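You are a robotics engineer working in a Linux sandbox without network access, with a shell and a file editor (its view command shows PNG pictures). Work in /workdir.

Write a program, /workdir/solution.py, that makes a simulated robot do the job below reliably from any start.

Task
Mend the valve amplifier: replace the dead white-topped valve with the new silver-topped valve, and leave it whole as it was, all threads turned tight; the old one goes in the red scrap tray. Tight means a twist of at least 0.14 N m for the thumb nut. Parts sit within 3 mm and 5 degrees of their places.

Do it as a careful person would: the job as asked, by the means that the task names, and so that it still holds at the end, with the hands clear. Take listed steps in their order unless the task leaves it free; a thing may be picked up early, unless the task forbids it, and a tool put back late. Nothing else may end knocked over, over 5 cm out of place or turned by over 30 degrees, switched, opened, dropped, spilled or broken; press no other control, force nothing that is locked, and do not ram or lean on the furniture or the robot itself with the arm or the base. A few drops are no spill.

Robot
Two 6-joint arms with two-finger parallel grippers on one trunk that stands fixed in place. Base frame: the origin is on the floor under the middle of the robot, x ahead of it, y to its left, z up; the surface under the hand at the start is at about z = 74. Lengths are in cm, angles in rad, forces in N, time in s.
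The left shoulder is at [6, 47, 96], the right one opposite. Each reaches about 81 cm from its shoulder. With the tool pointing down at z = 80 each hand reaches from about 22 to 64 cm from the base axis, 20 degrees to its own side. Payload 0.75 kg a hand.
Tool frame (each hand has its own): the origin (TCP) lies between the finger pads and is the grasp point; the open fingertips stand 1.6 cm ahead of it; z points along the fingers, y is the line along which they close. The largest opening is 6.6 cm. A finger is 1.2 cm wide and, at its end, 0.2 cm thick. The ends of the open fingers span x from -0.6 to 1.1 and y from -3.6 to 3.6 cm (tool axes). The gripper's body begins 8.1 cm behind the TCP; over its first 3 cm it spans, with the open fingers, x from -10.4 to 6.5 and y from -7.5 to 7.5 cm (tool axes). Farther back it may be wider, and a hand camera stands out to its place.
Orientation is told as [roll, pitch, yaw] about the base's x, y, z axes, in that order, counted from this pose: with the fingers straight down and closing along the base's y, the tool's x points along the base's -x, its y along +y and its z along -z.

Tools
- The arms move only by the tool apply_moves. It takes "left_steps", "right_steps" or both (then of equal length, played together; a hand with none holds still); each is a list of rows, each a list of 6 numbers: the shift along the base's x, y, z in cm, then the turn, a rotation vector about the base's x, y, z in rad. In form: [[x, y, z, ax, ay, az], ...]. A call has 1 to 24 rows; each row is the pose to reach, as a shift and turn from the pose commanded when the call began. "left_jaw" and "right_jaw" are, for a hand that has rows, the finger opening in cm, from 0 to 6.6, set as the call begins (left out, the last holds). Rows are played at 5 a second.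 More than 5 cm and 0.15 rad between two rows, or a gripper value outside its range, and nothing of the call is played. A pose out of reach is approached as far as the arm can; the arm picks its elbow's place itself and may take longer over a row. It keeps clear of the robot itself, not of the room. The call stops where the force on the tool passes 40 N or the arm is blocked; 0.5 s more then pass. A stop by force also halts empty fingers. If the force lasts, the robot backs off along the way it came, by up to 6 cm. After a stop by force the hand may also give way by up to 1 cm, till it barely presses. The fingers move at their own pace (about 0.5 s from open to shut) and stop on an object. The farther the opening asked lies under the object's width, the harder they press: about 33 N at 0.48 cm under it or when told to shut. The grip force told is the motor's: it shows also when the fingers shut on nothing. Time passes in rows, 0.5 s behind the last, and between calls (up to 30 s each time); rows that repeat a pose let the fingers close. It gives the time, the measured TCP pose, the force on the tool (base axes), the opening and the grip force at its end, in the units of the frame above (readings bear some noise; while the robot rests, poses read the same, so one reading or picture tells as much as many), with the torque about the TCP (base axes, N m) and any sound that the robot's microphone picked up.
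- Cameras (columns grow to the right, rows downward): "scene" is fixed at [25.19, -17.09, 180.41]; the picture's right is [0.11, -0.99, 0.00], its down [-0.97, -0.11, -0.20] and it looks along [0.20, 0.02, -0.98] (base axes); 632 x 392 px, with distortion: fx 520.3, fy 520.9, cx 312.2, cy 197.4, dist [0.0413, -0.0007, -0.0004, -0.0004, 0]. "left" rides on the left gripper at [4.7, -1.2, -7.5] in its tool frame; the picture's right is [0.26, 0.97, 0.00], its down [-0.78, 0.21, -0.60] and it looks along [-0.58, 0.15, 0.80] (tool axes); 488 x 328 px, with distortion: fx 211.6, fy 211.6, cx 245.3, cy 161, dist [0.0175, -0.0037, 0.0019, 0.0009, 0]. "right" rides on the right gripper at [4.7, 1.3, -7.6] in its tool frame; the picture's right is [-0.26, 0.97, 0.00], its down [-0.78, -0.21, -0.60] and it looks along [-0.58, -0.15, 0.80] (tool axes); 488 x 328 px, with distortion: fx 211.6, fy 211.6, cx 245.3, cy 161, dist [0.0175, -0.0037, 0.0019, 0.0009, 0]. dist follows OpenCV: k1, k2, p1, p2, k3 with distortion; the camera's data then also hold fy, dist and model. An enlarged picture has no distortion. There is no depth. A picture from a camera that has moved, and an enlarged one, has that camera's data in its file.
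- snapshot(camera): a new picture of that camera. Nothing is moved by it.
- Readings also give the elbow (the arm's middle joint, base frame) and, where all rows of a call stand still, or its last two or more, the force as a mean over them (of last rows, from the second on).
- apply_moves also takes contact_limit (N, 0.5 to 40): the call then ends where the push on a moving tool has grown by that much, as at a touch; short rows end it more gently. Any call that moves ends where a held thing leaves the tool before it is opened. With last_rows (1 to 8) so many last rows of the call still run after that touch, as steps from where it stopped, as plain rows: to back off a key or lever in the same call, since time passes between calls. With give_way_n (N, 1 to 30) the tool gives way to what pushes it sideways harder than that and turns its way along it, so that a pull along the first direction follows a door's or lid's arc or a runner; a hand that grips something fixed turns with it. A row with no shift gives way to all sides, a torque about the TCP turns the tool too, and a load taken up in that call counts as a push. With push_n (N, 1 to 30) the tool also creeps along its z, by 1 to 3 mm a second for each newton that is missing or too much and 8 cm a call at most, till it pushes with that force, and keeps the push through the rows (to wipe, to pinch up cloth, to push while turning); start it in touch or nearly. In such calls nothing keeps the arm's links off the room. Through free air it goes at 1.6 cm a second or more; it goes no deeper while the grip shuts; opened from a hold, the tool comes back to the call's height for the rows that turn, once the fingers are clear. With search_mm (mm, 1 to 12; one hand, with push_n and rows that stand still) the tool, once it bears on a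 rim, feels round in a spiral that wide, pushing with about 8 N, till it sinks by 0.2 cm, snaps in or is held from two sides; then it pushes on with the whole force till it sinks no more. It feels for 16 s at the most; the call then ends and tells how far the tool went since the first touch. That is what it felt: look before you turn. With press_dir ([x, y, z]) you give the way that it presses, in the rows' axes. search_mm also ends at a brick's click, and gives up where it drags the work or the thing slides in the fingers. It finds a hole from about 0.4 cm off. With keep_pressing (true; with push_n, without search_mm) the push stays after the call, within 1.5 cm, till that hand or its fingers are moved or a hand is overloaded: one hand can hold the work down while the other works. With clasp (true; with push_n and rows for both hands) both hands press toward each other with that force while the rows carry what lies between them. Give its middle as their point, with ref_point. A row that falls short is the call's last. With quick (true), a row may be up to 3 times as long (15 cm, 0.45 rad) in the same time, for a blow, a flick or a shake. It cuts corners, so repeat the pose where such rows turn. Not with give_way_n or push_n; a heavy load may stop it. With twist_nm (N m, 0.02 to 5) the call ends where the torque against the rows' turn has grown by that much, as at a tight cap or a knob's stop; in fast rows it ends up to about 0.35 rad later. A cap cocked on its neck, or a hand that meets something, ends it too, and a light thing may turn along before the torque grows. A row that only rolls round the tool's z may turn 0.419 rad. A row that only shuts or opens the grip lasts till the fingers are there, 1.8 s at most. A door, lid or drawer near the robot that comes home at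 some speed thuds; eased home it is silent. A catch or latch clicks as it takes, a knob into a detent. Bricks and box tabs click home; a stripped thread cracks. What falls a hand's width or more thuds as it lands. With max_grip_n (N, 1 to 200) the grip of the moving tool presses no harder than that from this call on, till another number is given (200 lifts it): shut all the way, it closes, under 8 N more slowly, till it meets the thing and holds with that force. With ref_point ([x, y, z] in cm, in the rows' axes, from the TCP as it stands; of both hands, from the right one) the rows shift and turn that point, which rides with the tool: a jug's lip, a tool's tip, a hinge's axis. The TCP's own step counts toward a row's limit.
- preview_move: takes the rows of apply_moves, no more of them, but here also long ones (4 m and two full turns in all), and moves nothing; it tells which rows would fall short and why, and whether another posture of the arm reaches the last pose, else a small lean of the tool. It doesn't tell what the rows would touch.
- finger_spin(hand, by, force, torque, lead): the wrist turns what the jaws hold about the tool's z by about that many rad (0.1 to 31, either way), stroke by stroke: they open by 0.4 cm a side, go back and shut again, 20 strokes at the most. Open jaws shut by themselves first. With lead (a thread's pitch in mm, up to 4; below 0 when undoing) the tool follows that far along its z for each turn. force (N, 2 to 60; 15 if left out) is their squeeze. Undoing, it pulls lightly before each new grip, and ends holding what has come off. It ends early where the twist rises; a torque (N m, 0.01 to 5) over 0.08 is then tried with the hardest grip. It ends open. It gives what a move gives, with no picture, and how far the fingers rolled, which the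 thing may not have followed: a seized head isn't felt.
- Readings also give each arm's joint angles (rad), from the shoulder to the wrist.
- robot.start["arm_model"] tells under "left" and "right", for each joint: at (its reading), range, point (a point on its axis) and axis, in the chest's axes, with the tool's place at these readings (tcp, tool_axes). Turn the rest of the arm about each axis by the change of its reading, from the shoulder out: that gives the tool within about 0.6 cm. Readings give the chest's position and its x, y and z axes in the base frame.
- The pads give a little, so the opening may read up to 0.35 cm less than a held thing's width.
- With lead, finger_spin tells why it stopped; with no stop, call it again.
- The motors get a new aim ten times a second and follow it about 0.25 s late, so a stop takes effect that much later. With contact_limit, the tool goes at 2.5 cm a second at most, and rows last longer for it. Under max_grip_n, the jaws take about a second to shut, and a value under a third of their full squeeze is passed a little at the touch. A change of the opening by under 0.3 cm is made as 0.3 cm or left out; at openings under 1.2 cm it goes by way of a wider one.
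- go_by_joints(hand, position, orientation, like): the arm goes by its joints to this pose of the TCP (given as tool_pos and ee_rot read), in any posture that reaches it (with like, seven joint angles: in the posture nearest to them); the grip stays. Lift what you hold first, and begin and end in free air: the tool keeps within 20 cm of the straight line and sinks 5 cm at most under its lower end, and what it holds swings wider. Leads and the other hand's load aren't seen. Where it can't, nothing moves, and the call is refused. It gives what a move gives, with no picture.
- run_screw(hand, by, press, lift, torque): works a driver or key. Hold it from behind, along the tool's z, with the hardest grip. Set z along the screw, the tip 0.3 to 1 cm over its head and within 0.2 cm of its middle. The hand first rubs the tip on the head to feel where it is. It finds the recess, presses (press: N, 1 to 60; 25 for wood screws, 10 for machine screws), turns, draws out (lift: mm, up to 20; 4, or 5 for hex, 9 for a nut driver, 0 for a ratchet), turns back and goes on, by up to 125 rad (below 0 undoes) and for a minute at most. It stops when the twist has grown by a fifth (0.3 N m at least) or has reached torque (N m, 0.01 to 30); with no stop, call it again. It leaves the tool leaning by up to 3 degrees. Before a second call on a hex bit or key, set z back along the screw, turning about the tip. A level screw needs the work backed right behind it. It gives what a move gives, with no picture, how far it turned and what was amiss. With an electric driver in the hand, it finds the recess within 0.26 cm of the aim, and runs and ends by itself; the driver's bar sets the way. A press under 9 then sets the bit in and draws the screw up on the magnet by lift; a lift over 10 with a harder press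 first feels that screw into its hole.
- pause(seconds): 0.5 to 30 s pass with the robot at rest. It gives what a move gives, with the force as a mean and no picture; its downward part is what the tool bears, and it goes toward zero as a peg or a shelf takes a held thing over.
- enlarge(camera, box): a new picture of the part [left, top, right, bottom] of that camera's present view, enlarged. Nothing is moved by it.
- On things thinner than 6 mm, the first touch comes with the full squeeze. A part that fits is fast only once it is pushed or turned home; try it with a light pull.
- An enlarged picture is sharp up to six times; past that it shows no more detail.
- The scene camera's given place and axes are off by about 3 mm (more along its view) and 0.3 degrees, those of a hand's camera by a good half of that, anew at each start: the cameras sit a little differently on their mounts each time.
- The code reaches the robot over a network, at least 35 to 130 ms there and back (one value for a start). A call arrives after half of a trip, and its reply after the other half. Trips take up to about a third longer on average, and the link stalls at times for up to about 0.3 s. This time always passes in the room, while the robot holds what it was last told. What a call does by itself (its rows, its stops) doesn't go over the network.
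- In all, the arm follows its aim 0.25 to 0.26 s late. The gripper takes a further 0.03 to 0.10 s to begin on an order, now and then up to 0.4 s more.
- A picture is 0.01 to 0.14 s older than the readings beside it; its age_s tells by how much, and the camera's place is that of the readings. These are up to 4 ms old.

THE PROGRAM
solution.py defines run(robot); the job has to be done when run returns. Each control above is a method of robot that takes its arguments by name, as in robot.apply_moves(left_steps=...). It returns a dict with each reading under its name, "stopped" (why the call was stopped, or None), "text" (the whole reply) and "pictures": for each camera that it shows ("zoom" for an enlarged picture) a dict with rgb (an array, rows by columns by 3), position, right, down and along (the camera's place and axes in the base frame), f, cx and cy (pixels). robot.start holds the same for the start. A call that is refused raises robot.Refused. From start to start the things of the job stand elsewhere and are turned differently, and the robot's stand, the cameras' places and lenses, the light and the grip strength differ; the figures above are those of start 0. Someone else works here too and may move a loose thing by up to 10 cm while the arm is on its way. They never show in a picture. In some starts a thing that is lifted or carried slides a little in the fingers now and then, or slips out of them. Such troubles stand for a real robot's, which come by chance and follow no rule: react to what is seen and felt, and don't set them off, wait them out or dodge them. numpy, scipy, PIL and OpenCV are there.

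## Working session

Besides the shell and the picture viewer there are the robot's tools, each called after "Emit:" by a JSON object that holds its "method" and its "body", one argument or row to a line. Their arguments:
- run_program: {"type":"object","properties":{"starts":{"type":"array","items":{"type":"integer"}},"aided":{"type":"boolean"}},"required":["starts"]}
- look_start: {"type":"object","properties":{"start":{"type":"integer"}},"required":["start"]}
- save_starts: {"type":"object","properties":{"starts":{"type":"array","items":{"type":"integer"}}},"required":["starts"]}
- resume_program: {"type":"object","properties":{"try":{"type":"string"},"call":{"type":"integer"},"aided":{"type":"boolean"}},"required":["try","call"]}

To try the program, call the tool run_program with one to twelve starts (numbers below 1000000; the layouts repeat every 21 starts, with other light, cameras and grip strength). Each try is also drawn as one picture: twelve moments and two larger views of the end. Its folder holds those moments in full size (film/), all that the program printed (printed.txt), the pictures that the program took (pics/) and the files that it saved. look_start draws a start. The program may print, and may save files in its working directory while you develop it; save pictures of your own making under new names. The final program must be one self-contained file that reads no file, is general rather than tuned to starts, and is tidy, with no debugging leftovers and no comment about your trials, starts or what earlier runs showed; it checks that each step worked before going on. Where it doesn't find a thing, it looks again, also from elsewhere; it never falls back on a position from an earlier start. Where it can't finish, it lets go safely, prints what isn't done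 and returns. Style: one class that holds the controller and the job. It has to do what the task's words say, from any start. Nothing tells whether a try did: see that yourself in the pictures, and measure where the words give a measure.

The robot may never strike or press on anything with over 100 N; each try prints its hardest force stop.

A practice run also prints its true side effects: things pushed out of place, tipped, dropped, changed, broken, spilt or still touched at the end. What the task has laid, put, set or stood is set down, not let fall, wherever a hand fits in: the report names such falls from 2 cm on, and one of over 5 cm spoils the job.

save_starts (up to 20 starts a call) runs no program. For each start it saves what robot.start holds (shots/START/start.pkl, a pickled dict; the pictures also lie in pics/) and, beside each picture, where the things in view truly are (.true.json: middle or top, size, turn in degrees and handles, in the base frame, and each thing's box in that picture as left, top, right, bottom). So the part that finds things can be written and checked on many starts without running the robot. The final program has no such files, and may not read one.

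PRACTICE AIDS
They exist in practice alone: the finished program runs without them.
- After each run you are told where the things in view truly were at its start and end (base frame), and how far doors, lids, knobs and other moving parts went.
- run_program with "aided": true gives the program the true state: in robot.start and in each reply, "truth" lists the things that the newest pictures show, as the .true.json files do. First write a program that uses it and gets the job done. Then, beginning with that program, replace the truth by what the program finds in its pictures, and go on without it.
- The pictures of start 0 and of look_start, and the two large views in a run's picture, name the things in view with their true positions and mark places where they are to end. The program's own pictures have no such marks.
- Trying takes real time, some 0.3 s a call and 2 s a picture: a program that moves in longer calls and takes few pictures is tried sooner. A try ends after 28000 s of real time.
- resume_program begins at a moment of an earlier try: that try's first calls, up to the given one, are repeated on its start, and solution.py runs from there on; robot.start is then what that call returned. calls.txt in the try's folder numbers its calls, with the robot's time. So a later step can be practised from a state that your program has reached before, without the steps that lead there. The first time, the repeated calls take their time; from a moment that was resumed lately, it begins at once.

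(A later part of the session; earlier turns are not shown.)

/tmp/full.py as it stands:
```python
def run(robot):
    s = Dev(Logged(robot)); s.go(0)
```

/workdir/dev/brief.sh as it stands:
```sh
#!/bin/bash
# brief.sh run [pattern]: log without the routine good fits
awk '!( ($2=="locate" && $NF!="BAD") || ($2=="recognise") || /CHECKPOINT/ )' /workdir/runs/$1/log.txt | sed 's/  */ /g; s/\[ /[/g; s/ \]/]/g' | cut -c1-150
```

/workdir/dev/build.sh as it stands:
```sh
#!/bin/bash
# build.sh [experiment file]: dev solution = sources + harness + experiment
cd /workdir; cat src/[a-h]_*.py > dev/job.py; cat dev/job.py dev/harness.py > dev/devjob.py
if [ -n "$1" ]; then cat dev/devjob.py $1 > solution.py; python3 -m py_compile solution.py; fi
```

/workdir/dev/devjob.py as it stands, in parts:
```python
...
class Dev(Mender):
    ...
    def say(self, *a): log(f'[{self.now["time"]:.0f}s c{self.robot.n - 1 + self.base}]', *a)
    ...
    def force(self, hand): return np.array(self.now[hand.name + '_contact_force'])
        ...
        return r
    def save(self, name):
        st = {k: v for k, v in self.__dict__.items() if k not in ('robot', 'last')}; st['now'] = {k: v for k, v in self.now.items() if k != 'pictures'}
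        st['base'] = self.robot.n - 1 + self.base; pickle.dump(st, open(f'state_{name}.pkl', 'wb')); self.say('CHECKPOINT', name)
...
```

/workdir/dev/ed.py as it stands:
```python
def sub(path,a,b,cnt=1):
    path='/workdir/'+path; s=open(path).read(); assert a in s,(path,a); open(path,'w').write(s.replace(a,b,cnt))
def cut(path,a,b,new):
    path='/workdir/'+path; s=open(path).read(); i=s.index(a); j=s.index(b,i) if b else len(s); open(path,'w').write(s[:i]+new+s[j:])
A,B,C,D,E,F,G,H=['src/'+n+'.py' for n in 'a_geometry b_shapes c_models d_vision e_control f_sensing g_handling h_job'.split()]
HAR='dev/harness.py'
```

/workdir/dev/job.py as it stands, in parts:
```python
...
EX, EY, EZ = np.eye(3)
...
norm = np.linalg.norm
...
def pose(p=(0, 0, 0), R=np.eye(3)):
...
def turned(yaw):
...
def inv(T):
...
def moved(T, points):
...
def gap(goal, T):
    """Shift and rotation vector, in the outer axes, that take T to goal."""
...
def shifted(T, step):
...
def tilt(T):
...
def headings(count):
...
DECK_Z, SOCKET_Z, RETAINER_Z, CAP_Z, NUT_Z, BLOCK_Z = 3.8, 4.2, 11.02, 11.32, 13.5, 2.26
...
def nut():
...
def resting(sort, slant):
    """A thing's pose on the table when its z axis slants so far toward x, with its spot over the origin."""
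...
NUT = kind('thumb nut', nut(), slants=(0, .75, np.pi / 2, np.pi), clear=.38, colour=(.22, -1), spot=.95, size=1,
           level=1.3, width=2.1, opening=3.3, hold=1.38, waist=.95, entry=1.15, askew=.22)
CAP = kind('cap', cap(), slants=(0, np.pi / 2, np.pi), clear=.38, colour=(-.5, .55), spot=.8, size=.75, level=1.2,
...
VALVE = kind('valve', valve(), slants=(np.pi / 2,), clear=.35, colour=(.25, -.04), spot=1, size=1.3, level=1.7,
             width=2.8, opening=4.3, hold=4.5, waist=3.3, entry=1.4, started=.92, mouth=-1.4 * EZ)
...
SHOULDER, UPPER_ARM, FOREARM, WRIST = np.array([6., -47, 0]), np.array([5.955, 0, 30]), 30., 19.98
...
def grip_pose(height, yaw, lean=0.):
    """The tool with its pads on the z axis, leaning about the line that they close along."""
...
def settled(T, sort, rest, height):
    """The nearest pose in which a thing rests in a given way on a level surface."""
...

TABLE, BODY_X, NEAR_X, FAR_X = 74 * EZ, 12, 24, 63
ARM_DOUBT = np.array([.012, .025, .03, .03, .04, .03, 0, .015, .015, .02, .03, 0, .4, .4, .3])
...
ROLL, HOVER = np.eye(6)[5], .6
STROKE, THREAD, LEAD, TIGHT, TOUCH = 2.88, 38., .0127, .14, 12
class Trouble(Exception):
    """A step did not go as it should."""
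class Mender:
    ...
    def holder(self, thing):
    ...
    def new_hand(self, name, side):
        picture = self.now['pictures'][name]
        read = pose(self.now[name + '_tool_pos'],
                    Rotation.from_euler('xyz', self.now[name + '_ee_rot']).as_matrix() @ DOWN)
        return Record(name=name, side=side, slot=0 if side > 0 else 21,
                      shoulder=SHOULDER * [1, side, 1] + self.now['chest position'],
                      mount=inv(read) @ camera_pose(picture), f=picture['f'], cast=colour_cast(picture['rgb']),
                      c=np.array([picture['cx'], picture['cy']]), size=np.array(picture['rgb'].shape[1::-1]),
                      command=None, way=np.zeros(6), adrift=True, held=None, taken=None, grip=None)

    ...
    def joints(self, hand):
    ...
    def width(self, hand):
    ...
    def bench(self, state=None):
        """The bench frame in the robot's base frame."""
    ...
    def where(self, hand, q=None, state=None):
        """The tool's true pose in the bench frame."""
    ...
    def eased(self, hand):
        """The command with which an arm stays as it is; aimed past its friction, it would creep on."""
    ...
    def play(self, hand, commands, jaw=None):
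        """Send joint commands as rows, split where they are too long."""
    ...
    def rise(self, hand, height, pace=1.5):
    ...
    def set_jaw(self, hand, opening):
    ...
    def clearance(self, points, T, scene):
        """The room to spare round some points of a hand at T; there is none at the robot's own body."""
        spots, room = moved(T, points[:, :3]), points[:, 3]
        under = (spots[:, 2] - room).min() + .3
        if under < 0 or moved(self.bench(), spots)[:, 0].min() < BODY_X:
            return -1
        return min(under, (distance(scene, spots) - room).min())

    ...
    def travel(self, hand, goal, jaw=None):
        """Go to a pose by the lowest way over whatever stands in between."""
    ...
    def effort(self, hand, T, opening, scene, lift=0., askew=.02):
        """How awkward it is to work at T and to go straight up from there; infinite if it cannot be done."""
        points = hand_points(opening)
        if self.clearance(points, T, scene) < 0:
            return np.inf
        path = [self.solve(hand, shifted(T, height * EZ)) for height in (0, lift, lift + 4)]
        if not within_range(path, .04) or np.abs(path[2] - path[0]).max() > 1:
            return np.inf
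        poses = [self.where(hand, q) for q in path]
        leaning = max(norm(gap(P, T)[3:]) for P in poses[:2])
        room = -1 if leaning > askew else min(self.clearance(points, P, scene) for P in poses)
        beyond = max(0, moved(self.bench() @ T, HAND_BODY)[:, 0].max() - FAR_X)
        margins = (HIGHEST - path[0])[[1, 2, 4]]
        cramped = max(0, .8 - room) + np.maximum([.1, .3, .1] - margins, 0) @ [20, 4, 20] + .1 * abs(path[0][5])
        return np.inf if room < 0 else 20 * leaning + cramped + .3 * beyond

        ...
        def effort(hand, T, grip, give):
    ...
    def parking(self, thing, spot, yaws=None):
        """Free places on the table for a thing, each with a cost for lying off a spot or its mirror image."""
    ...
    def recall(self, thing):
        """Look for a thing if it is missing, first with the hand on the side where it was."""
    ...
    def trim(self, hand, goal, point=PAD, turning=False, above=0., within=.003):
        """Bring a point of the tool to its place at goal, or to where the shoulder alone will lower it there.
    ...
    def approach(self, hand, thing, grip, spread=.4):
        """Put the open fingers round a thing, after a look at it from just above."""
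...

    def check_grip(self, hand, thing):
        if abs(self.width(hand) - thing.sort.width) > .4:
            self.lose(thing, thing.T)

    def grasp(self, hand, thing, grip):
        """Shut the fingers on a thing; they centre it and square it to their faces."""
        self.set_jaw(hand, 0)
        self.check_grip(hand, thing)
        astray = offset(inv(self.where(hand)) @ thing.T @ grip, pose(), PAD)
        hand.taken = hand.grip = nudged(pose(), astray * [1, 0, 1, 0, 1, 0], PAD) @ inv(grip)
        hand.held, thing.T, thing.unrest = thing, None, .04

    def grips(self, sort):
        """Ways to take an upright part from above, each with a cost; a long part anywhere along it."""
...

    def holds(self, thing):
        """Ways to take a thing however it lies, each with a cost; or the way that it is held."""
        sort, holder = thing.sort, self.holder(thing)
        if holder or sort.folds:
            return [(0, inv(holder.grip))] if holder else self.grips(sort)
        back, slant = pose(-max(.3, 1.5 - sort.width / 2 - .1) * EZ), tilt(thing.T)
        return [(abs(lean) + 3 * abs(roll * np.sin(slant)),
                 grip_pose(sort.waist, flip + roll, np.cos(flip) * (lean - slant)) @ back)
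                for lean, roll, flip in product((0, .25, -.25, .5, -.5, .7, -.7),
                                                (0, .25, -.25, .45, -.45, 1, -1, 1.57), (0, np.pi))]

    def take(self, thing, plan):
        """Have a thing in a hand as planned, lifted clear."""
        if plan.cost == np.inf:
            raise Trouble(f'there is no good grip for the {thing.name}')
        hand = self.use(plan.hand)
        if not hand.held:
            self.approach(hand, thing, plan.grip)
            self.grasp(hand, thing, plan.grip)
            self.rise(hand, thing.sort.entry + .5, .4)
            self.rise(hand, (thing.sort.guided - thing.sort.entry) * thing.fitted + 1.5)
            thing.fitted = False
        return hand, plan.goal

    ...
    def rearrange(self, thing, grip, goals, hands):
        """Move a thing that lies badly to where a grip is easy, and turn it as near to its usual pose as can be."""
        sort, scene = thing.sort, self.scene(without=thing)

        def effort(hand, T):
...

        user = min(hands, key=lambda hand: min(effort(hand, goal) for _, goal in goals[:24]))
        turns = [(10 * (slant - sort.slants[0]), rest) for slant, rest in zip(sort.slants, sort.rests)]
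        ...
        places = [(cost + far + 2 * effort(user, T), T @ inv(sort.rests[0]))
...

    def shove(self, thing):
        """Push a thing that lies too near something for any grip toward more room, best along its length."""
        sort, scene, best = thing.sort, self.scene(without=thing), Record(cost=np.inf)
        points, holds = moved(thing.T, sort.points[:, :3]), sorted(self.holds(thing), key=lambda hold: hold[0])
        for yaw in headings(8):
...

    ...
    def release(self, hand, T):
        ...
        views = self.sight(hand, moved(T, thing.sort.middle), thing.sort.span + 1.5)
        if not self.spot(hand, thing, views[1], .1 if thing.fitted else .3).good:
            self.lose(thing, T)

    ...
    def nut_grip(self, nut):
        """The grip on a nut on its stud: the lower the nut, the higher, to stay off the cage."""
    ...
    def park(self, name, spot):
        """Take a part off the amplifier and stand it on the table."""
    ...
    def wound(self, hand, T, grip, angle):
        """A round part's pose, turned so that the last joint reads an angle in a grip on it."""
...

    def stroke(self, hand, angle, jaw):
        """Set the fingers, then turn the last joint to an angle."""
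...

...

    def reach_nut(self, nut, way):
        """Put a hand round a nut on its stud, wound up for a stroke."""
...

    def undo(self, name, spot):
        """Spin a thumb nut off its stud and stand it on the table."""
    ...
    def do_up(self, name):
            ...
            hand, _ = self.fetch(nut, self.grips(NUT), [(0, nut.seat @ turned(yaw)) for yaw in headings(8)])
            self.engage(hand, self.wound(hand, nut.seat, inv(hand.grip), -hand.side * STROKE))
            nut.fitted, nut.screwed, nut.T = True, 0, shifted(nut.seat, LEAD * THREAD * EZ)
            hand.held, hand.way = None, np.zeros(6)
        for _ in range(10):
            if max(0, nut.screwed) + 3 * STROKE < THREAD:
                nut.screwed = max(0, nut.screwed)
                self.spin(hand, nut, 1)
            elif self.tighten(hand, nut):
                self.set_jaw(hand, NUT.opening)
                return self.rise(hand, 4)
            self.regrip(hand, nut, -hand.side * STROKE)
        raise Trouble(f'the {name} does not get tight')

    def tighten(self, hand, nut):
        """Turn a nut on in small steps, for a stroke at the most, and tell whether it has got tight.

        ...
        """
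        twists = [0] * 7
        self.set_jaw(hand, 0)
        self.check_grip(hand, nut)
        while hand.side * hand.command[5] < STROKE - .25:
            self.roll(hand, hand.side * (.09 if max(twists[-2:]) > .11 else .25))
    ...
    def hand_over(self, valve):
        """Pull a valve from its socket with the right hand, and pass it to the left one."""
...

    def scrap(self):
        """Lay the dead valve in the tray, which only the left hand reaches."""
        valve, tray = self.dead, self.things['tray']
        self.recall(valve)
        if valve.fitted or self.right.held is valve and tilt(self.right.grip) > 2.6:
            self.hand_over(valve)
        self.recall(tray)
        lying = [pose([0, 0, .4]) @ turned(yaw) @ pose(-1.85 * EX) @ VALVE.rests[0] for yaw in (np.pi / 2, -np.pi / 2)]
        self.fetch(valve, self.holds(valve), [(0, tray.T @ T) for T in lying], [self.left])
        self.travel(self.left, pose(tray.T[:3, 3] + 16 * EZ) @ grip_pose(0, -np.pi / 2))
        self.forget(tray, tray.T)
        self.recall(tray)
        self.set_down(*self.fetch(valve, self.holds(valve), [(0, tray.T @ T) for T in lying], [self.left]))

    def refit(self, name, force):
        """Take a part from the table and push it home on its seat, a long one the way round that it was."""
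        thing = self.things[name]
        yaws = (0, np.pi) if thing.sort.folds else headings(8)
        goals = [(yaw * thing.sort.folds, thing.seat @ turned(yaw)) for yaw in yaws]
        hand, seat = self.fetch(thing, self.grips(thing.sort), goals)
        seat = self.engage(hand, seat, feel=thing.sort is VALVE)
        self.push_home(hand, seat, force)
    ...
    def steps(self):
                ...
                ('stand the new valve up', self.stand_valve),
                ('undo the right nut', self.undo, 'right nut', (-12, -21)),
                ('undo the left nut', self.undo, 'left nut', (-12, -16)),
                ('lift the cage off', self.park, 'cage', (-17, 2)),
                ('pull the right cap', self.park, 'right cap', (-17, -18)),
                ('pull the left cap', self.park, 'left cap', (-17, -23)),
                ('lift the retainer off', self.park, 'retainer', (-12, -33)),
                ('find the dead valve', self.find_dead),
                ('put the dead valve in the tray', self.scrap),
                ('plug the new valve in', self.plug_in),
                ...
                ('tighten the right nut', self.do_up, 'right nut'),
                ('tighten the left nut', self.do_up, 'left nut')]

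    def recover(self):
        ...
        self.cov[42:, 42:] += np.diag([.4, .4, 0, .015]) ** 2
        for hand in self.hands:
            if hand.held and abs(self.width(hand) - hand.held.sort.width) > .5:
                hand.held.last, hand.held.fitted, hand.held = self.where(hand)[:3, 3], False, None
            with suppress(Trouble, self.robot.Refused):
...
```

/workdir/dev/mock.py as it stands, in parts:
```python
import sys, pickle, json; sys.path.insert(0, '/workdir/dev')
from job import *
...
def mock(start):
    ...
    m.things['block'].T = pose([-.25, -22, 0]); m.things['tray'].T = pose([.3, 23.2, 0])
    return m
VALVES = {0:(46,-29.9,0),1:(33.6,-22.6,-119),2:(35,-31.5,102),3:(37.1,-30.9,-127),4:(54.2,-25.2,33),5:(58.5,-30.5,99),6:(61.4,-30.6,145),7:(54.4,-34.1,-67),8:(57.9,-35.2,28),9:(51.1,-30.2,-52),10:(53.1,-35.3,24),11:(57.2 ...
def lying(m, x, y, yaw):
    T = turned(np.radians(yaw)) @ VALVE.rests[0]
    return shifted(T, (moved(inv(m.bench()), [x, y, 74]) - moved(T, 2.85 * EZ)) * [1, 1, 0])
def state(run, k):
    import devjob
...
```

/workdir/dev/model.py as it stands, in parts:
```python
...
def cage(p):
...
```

```bash
cd /workdir; cat > /tmp/e4.py <<'EOF'
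import sys; sys.path.insert(0,'/workdir/dev')
from ed import *
sub(C, "opening=3.3, hold=1.38", "opening=3.3, hold=1.5")
sub(E, "TABLE, BODY_X, NEAR_X, FAR_X = 74 * EZ, 12, 24, 63", "TABLE, BODY_X, COLUMN, NEAR_X, FAR_X = 74 * EZ, 12, 13, 24, 63")
sub(E, "command=None, way=np.zeros(6), adrift=True, held=None, taken=None, grip=None)", "command=None, way=np.zeros(6), adrift=True, held=None, taken=None, grip=None, balked=[])")
sub(E, """        under = (spots[:, 2] - room).min() + .3
        if under < 0 or moved(self.bench(), spots)[:, 0].min() < BODY_X:
            return -1
""", """        under, (x, y, _) = (spots[:, 2] - room).min() + .3, moved(self.bench(), spots).T
        if under < 0 or x.min() < BODY_X or np.hypot(x - SHOULDER[0], np.abs(y) + SHOULDER[1]).min() < COLUMN:
            return -1
""")
sub(E, '''        """How awkward it is to work at T and to go straight up from there; infinite if it cannot be done."""
''', '''        """How awkward it is to work at T and to go straight up from there; infinite if it cannot be done.

        Poses in which the hand has already had trouble count as awkward, so that it tries another way.
        """
''')
sub(E, "        return np.inf if room < 0 else 20 * leaning + cramped + .3 * beyond", """        troubles = sum(norm(gap(T, P) * [1, 1, 1, 15, 15, 15]) < 3 for P in hand.balked)
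        return np.inf if room < 0 else 20 * leaning + cramped + .3 * beyond + troubles""")
cut(G, "    def holds(self, thing):", "    def take(", '''    def holds(self, sort, slant):
        """Ways to take a thing whose axis slants by some angle, each with a cost."""
        if sort.folds:
            return self.grips(sort)
        back = pose(-max(.3, 1.4 - sort.width / 2) * EZ)
        return [(abs(lean) + 3 * abs(roll * np.sin(slant)),
                 grip_pose(sort.waist, flip + roll, np.cos(flip) * (lean - slant)) @ back)
                for lean, roll, flip in product((0, .25, -.25, .5, -.5, .7, -.7),
                                                (0, .25, -.25, .45, -.45, 1, -1, 1.57), (0, np.pi))]

''')
cut(G, "        user = min(hands,", "    def shove(", '''        user, holder = min(hands, key=lambda hand: min(effort(hand, T) for _, T in goals)), self.holder(thing)
        turns = [(10 * (slant - sort.slants[0]), rest) for slant, rest in zip(sort.slants, sort.rests)]
        turns += [(1.5, resting(sort, slant)) for slant in (.25, -.25) if len(sort.slants) > 1]
        places = [(cost + far + 2 * effort(user, T), T @ inv(sort.rests[0]))
                  for far, spot in ((0, (-10, -27)), (2, (-14, -7)))
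                  for cost, T in self.parking(thing, spot, headings(8))]
        holds = [(0, inv(holder.grip))] if holder else self.holds(sort, tilt(thing.T))
        places = [(cost + more, T @ rest) for cost, T in places for more, rest in turns]
        plan = self.plan(thing, holds, places, self.hands)
        if plan.cost == np.inf and not holder:
            return self.shove(thing, holds)
        self.set_down(*self.take(thing, plan))
        self.forget(thing, thing.T)

''')
sub(G, "    def shove(self, thing):", "    def shove(self, thing, holds):")
sub(G, "        points, holds = moved(thing.T, sort.points[:, :3]), sorted(self.holds(thing), key=lambda hold: hold[0])", "        points = moved(thing.T, sort.points[:, :3])")
sub(G, "        self.approach(hand, thing, grip, spread=.4):", "", 0) if 0 else None
sub(G, ".1 if thing.fitted else .3).good", ".1 if thing.fitted else .5).good")
cut(H, "    def stroke(self", "    def reach_nut(", '''    def stroke(self, hand, angle):
        """Turn the last joint to an angle while the others rest."""
        rest = self.eased(hand)
        self.play(hand, [rest, rest + ROLL * (angle - rest[5])])

    def pinch(self, hand, nut):
        self.set_jaw(hand, 0)
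        self.check_grip(hand, nut)

    def spin(self, hand, nut, way):
        """Give a nut a full stroke: way is 1 to tighten and -1 to undo."""
        self.pinch(hand, nut)
        self.stroke(hand, way * hand.side * STROKE)
        nut.screwed += 2 * way * STROKE
        nut.T = shifted(nut.seat, LEAD * np.clip(THREAD - nut.screwed, 0, THREAD) * EZ)

    def centre(self, hand, nut, within):
        grip = self.nut_grip(nut)
        nut.T = self.wound(hand, nut.T, grip, self.joints(hand)[5])
        self.trim(hand, nut.T @ grip, moved(inv(grip), NUT.middle), within=within)

    def regrip(self, hand, nut, angle):
        """Open the fingers and turn them back to an angle, keeping them round a nut and above the cage."""
        self.set_jaw(hand, NUT.opening)
        self.centre(hand, nut, .02)
        self.stroke(hand, angle)
        self.centre(hand, nut, .008)

''')
cut(H, "            self.engage(hand, self.wound(hand, nut.seat", "    def tighten(", '''            self.engage(hand, self.wound(hand, nut.seat, inv(hand.grip), -hand.side * STROKE))
            hand.held, nut.fitted, nut.screwed, nut.T = None, True, 0, shifted(nut.seat, LEAD * THREAD * EZ)
            self.roll(hand, hand.side * STROKE - hand.command[5])
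            nut.screwed = 2 * STROKE
            self.regrip(hand, nut, -hand.side * STROKE)
        for _ in range(10):
            if nut.screwed + 3 * STROKE < THREAD:
                self.spin(hand, nut, 1)
            elif self.tighten(hand, nut):
                self.set_jaw(hand, NUT.opening)
                return self.rise(hand, 4)
            self.regrip(hand, nut, -hand.side * STROKE)
        raise Trouble(f'the {name} does not get tight')

''')
sub(H, """        twists = [0] * 7
        self.set_jaw(hand, 0)
        self.check_grip(hand, nut)
""", """        twists = [0] * 7
        self.pinch(hand, nut)
""")
sub(H, "    def pinch(self, hand, nut):\n        self.set_jaw(hand, 0)\n        self.check_grip(hand, nut)\n\n", "")
sub(G, """    def check_grip(self, hand, thing):
        if abs(""", """    def pinch(self, hand, thing):
        self.set_jaw(hand, 0)
        if abs(""")
sub(G, """        self.set_jaw(hand, 0)
        self.check_grip(hand, thing)
        astray""", """        self.pinch(hand, thing)
        astray""")
cut(H, "    def scrap(self):", "    def refit(", '''    def scrap(self):
        """Lay the dead valve in the tray, which only the left hand reaches."""
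        valve, tray = self.dead, self.things['tray']
        lying = [pose(.75 * EZ) @ turned(yaw) @ pose(-1.85 * EX) @ VALVE.rests[0] for yaw in (np.pi / 2, -np.pi / 2)]

        def fetch():
            return self.fetch(valve, self.holds(VALVE, np.pi / 2), [(0, tray.T @ T) for T in lying], [self.left])

        self.recall(tray)
        self.recall(valve)
        if valve.T is not None and np.all(np.abs(moved(inv(tray.T) @ valve.T, VALVE.middle)) < [4, 6, 3]):
            return
        if valve.fitted or self.right.held is valve and tilt(self.right.grip) > 2.6:
            self.hand_over(valve)
        fetch()
        self.travel(self.left, pose(tray.T[:3, 3] + 16 * EZ) @ grip_pose(0, -np.pi / 2))
        self.forget(tray, tray.T)
        self.recall(tray)
        self.set_down(*fetch())

''')
sub(H, "'right nut', (-12, -21)", "'right nut', (-11, -21)"); sub(H, "'left nut', (-12, -16)", "'left nut', (-11, -16)")
sub(H, "'right cap', (-17, -18)", "'right cap', (-16, -15)"); sub(H, "'left cap', (-17, -23)", "'left cap', (-16, -20)")
sub(H, "'retainer', (-12, -33)", "'retainer', (-8, -33)")
sub(H, """        for hand in self.hands:
            if hand.held and abs""", """        for hand in self.hands:
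            hand.balked.append(self.where(hand))
            if hand.held and abs""")
cut(HAR, "    def stroke(self", "    def save(", '''    def stroke(self, hand, angle):
        z = self.where(hand)[2, 3]; r = super().stroke(hand, angle)
        self.say('stroke', f'{self.joints(hand)[5]:.2f}', self.width(hand), self.now[hand.name + '_torque'][2], self.force(hand), f'tips {z - 1.68 - NUT_Z:.2f} -> {self.where(hand)[2, 3] - 1.68 - NUT_Z:.2f}')
        return r
''')
sub(HAR, "        return s\n    def true", "        for h in s.hands: h.__dict__.setdefault('balked', [])\n        return s\n    def true")
sub('dev/mock.py', "    return m\n", "    return m\n"); 
s=open('/workdir/dev/mock.py').read().rstrip(); assert s.endswith('return m'); open('/workdir/dev/mock.py','w').write(s[:-len('    return m')]+"    for h in m.hands: h.__dict__.setdefault('balked', [])\n    return m\n")
EOF
python3 /tmp/e4.py && dev/build.sh /tmp/full.py; grep -n "check_grip\|self.holds" src/*.py; cat > /tmp/t8.py <<'EOF'
import sys, time; sys.path.insert(0, '/workdir/dev')
from mock import *
class Stop(Exception): pass
def stub(m, out):
    real = m.plan
    def plan(*a):
        t = time.time(); p = real(*a); out.append(f'{p.cost:.1f}'); return p
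    m.plan = plan
    def take(thing, p):
        if p.cost == np.inf: raise Trouble('no grip')
        m._t = thing; return p.hand, p.goal
    m.take = take
    def set_down(hand, goal):
        m._t.T = goal; m._t.fitted = False; out.append(f'{m._t.name} by {hand.name} to {goal[:2,3].round(0)} slant {tilt(goal):.1f}')
    m.set_down = set_down
    def forget(thing, T):
        rest = min(thing.sort.rests, key=lambda r: abs(tilt(r) - tilt(T)))
        if not thing.sort.folds and .1 < tilt(rest) < 3:
            T = T @ turned(np.arctan2(-T[2, 1], -T[2, 0]))
        thing.T = settled(T, thing.sort, rest, 0)
    m.forget = forget
    m.use = lambda h: h
    m.travel = lambda hand, T, jaw=None: out.append(f'travel {hand.name}')
    m.sight = m.glide = m.rise = lambda *a, **k: None
    def engage(*a, **k): raise Stop
    m.engage = engage
def parked(start, out):
    m = mock(start); stub(m, out); m.things['new valve'].T = m.things['block'].T @ pose(BLOCK_Z * EZ)
    for label, step, *a in m.steps()[2:8]: m.park(*a)
    return m
if __name__ == '__main__':
  for start in 0, 1, 2, 15:
    out = []; m = parked(start, out); print(start, '; '.join(out))
    for x, y, yaw in (-9, -3, 90), (-9, 5, 60), (-8, -10, 0), (5, -30, 0), (-24, 0, 90), (-10, 20, 0):
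        out.clear(); m.dead = v = m.things['right valve']; v.fitted = False; v.T = pose([x, y, 0]) @ turned(np.radians(yaw)) @ pose(-1.85 * EX) @ VALVE.rests[0]
        t = time.time()
        try: m.scrap(); out.append('OK')
        except Trouble as e: out.append(f'FAIL {e}')
        print('   ', (x, y, yaw), f'{time.time()-t:.0f}s', '; '.join(out))
EOF
python3 /tmp/t8.py
```

```text
src/g_handling.py:142:        holds = [(0, inv(holder.grip))] if holder else self.holds(sort, tilt(thing.T))
src/h_job.py:172:            return self.fetch(valve, self.holds(VALVE, np.pi / 2), [(0, tray.T @ T) for T in lying], [self.left])
0 0.5; right nut by right to [-11. -21.] slant 0.0; 1.5; left nut by right to [-11.  16.] slant 0.0; 0.1; cage by right to [-17.   2.] slant 0.0; 0.8; right cap by right to [-16. -15.] slant 0.0; 0.8; left cap by right to [-16. -20.] slant 0.0; 1.2; retainer by right to [ -8. -33.] slant 0.0
    (-9, -3, 90) 1s inf; inf; FAIL the right valve cannot be reached
    (-9, 5, 60) 1s inf; inf; FAIL the right valve cannot be reached
    (-8, -10, 0) 1s inf; 5.2; right valve by right to [-18.  24.] slant 1.6; 3.1; travel left; 3.1; right valve by left to [ 0. 26.] slant 1.6; OK
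    (5, -30, 0) 2s inf; 3.8; right valve by right to [-10.  28.] slant 1.6; 3.1; travel left; 3.1; right valve by left to [ 0. 26.] slant 1.6; OK
    (-24, 0, 90) 1s inf; inf; FAIL the right valve cannot be reached
    (-10, 20, 0) 0s 3.7; travel left; 3.7; right valve by left to [ 0. 20.] slant 1.6; OK
1 0.5; right nut by right to [-11. -21.] slant 0.0; 4.2; left nut by right to [-15. -16.] slant 0.0; 0.1; cage by right to [-17.   2.] slant 0.0; 1.8; right cap by right to [-20. -15.] slant 0.0; 2.1; left cap by right to [-16. -24.] slant 0.0; 1.2; retainer by right to [ -8. -33.] slant 0.0
    (-9, -3, 90) 1s inf; inf; FAIL the right valve cannot be reached
    (-9, 5, 60) 1s inf; inf; FAIL the right valve cannot be reached
    (-8, -10, 0) 2s inf; 6.4; right valve by right to [-18.  20.] slant 1.6; 3.1; travel left; 3.1; right valve by left to [ 0. 26.] slant 1.6; OK
    (5, -30, 0) 4s inf; 5.3; right valve by right to [-18.  20.] slant 1.6; 3.1; travel left; 3.1; right valve by left to [ 0. 26.] slant 1.6; OK
    (-24, 0, 90) 1s inf; inf; FAIL the right valve cannot be reached
    (-10, 20, 0) 0s 3.5; travel left; 3.5; right valve by left to [ 0. 26.] slant 1.6; OK
2 0.5; right nut by right to [-11. -21.] slant 0.0; 6.7; left nut by left to [-11.  16.] slant 0.0; 0.3; cage by right to [-17.   2.] slant 0.0; 0.6; right cap by right to [-16. -15.] slant 0.0; 1.1; left cap by right to [-16. -20.] slant 0.0; 1.1; retainer by right to [ -8. -33.] slant 0.0
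    (-9, -3, 90) 1s inf; inf; FAIL the right valve cannot be reached
    (-9, 5, 60) 1s inf; inf; FAIL the right valve cannot be reached
    (-8, -10, 0) 12s inf; 15.8; right valve by right to [-19. -28.] slant 1.6; inf; 8.1; right valve by right to [-18.  28.] slant 1.6; 3.2; travel left; 3.2; right valve by left to [ 0. 26.] slant 1.6; OK
    (5, -30, 0) 16s inf; 14.7; right valve by right to [-19. -28.] slant 1.6; inf; 8.1; right valve by right to [-18.  28.] slant 1.6; 3.2; travel left; 3.2; right valve by left to [ 0. 26.] slant 1.6; OK
    (-24, 0, 90) 1s inf; inf; FAIL the right valve cannot be reached
    (-10, 20, 0) 0s 3.7; travel left; 3.7; right valve by left to [ 0. 20.] slant 1.6; OK
15 0.5; right nut by right to [-11. -21.] slant 0.0; 4.3; left nut by right to [-15. -16.] slant 0.0; 0.2; cage by right to [-17.   2.] slant 0.0; 1.8; right cap by right to [-20. -15.] slant 0.0; 2.1; left cap by right to [-16. -24.] slant 0.0; 1.2; retainer by right to [ -8. -33.] slant 0.0
    (-9, -3, 90) 1s inf; inf; FAIL the right valve cannot be reached
    (-9, 5, 60) 1s inf; inf; FAIL the right valve cannot be reached
    (-8, -10, 0) 2s inf; 5.3; right valve by right to [-14.  20.] slant 1.6; 3.7; travel left; 3.7; right valve by left to [ 0. 26.] slant 1.6; OK
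    (5, -30, 0) 3s inf; 5.2; right valve by right to [-15.  22.] slant 1.6; 3.8; travel left; 3.8; right valve by left to [ 0. 20.] slant 1.6; OK
    (-24, 0, 90) 2s inf; 6.3; right valve by right to [-14.  20.] slant 1.6; 3.7; travel left; 3.7; right valve by left to [ 0. 26.] slant 1.6; OK
    (-10, 20, 0) 0s 4.2; travel left; 4.2; right valve by left to [ 0. 26.] slant 1.6; OK
```

```bash
cd /workdir; cat > /tmp/e5.py <<'EOF'
import sys; sys.path.insert(0,'/workdir/dev')
from ed import *
cut(H, "    def scrap(self):", "    def refit(", '''    def scrap(self, may_wait):
        """Lay the dead valve in the tray, which only the left hand reaches.

        If it has fallen among the parts on the table, it may wait there till they are back in their places.
        """
        valve, tray, holds = self.dead, self.things['tray'], self.holds(VALVE, np.pi / 2)
        lying = [pose(.75 * EZ) @ turned(yaw) @ pose(-1.85 * EX) @ VALVE.rests[0] for yaw in (np.pi / 2, -np.pi / 2)]
        self.recall(tray)
        self.recall(valve)
        if valve.T is not None:
            x, y, z = np.abs(moved(inv(tray.T) @ valve.T, VALVE.middle))
            if z < 3 and (may_wait or x < 4 and y < 6):
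                return
        if valve.fitted or self.right.held is valve and tilt(self.right.grip) > 2.6:
            self.hand_over(valve)
        self.fetch(valve, holds, [(0, tray.T @ T) for T in lying], [self.left])
        self.travel(self.left, pose(tray.T[:3, 3] + 16 * EZ) @ grip_pose(0, -np.pi / 2))
        self.forget(tray, tray.T)
        self.recall(tray)
        self.set_down(*self.fetch(valve, holds, [(0, tray.T @ T) for T in lying], [self.left]))

''')
sub(H, "('put the dead valve in the tray', self.scrap),", "('take the dead valve out', self.scrap, True),")
sub(H, "('tighten the left nut', self.do_up, 'left nut')]", "('tighten the left nut', self.do_up, 'left nut'),\n                ('put the dead valve in the tray', self.scrap, False)]")
sub(H, "'left nut', (-11, -16)", "'left nut', (-11, -15.5)"); sub(H, "(-16, -15)", "(-16, -14.5)"); sub(H, "(-16, -20)", "(-16, -19.5)")
EOF
python3 /tmp/e5.py && dev/build.sh /tmp/full.py; sed -i 's/m.scrap()/m.scrap(False)/' /tmp/t8.py; python3 /tmp/t8.py | grep -v "^    "; dev/brief.sh 043_start108 | sed -n '/==== 1 /,/==== 2/p' | grep -v "trim\|settled"; dev/brief.sh 043_start111 | sed -n '/==== 4 /,/==== 5/p' | grep -v "trim\|settled"
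```

```text
0 0.5; right nut by right to [-11. -21.] slant 0.0; 0.5; left nut by right to [-11. -16.] slant 0.0; 0.1; cage by right to [-17.   2.] slant 0.0; 0.7; right cap by right to [-16. -14.] slant 0.0; 0.8; left cap by right to [-16. -20.] slant 0.0; 1.2; retainer by right to [ -8. -33.] slant 0.0
1 0.5; right nut by right to [-11. -21.] slant 0.0; 3.1; left nut by right to [-11. -16.] slant 0.0; 0.1; cage by right to [-17.   2.] slant 0.0; 0.6; right cap by right to [-16. -14.] slant 0.0; 0.9; left cap by right to [-16. -20.] slant 0.0; 1.2; retainer by right to [ -8. -33.] slant 0.0
2 0.5; right nut by right to [-11. -21.] slant 0.0; 6.6; left nut by left to [-11.  16.] slant 0.0; 0.3; cage by right to [-17.   2.] slant 0.0; 0.6; right cap by right to [-16. -14.] slant 0.0; 1.1; left cap by right to [-16. -20.] slant 0.0; 1.1; retainer by right to [ -8. -33.] slant 0.0
15 0.5; right nut by right to [-11. -21.] slant 0.0; 3.1; left nut by right to [-11. -16.] slant 0.0; 0.2; cage by right to [-17.   2.] slant 0.0; 0.7; right cap by right to [-16. -14.] slant 0.0; 0.9; left cap by right to [-16. -20.] slant 0.0; 1.2; retainer by right to [ -8. -33.] slant 0.0
[23s c19] ==== 1 stand the new valve up
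[23s c19] plan new valve 1.31 0.3s right [0.26 0.39 2.56 2.34 0.46 0.27] -> [-0.14 -21.99 2.26] [0.08 0.79 1.59 0.89 1.34 -2.4]
 v13 spot new valve 0.67 n108 [-6.66 -23.55 1.43] by [0.05 0.12 -0.04] [-0.1 0.1 0.] 
[54s c41] grasp new valve 2.66 [-1.9 -0.6 0.9]
 STOPPED: stopped in row 1 (right hand): the held thing left the tool; the commanded pose is now the measured one ['time: 57.4', "right joints allow a
[57s c44] RECOVER <run_path>.Trouble: the right arm was stopped (stopped in row 1 (right hand): the held thing left the tool; the commanded pose is no
 v15 tint 0.24 of 80
[61s c50] plan new valve 1.01 0.1s right [0.29 0.41 2.48 2.14 0.46 0.43] -> [-0.14 -21.99 2.26] [0.1 0.81 1.53 0.87 1.39 -2.34]
 v17 spot new valve 0.70 n104 [-7.04 -21.9 1.57] by [-0.01 -0. 0.09] [-0.1 0.1 -1.4] 
[82s c70] grasp new valve 2.66 [2.7 -0.8 0.]
 v19 inspect new valve 0.73 n177 [0.01 -0.01 -0.07] [0.1 -0.5 -0.1] 
 v21 inspect new valve 0.72 n177 [0.01 -0.02 -0.06] [0. -1.3 -0.1] 
 v22 inspect new valve 0.61 n87 [0.01 -0.02 -0.07] [-0. -0.3 0.] 
[107s c89] height new valve seen 0.68 joints [-0.3 0.09 0.62] force [-5.9 0.1 4.1]
 v23 inspect new valve 0.60 n88 [0. -0.01 -0.07] [0. -0.8 -0.] 
[112s c93] height new valve seen 0.06 joints [-0.2 0.06 0.04] force [-6.7 -2.4 9.5]
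[114s c94] release new valve off [-0.22 0.1 0.03] force [-2.9 -1.3 2.8]
 v25 spot new valve 0.72 n40 [-0.33 -21.99 2.3] by [-0.19 0. 0.04] [-0. -0. 0.] 
[117s c98] ==== 2 undo the right nut
[328s c173] ==== 4 lift the cage off
[328s c173] plan cage 0.30 0.1s right [0.78 0.83 0.96 0.1 1.22 -0.87] -> [-17. 2. 0.] [1.07 0.58 1.56 0.09 0.84 -0.6]
 v38 spot cage 0.84 n109 [-0. 0. 3.8] by [-0. 0. 0.] [-0. 0. -0.] 
[348s c186] grasp cage 5.55 [7. 6.6 0.2]
 STOPPED: stopped in row 5 (right hand): the held thing left the tool; the commanded pose is now the measured one ['time: 351.7', "right joints allow 
[352s c188] RECOVER <run_path>.Trouble: the right arm was stopped (stopped in row 5 (right hand): the held thing left the tool; the commanded pose is 
 v40 spot cage 0.90 n57 [-0.03 0.03 3.83] by [-0.03 0.03 -0.51] [0.4 0.3 -0.2] 
[354s c193] SEATED cage [0. 0. 3.83]
[354s c193] plan cage 0.30 0.1s right [0.79 0.84 0.95 0.1 1.23 -0.86] -> [-17. 2. 0.] [1.08 0.59 1.55 0.08 0.85 -0.6]
 v42 spot cage 0.79 n110 [0. -0. 3.83] by [0. -0. -0.] [0.1 0. -0.1] 
[369s c206] grasp cage 5.55 [11.3 10.8 4.4]
 v43 inspect cage 0.81 n116 [0.02 0. -0.02] [0. -0.1 -0.3] 
[380s c214] release cage off [-0.02 -0.04 -0.02] force [-2.9 -6.1 5.]
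 v45 spot cage 0.84 n114 [-17.05 1.79 0.06] by [0.05 0.01 0.06] [0.1 -0. 0.3] 
[383s c218] ==== 5 pull the right cap
```

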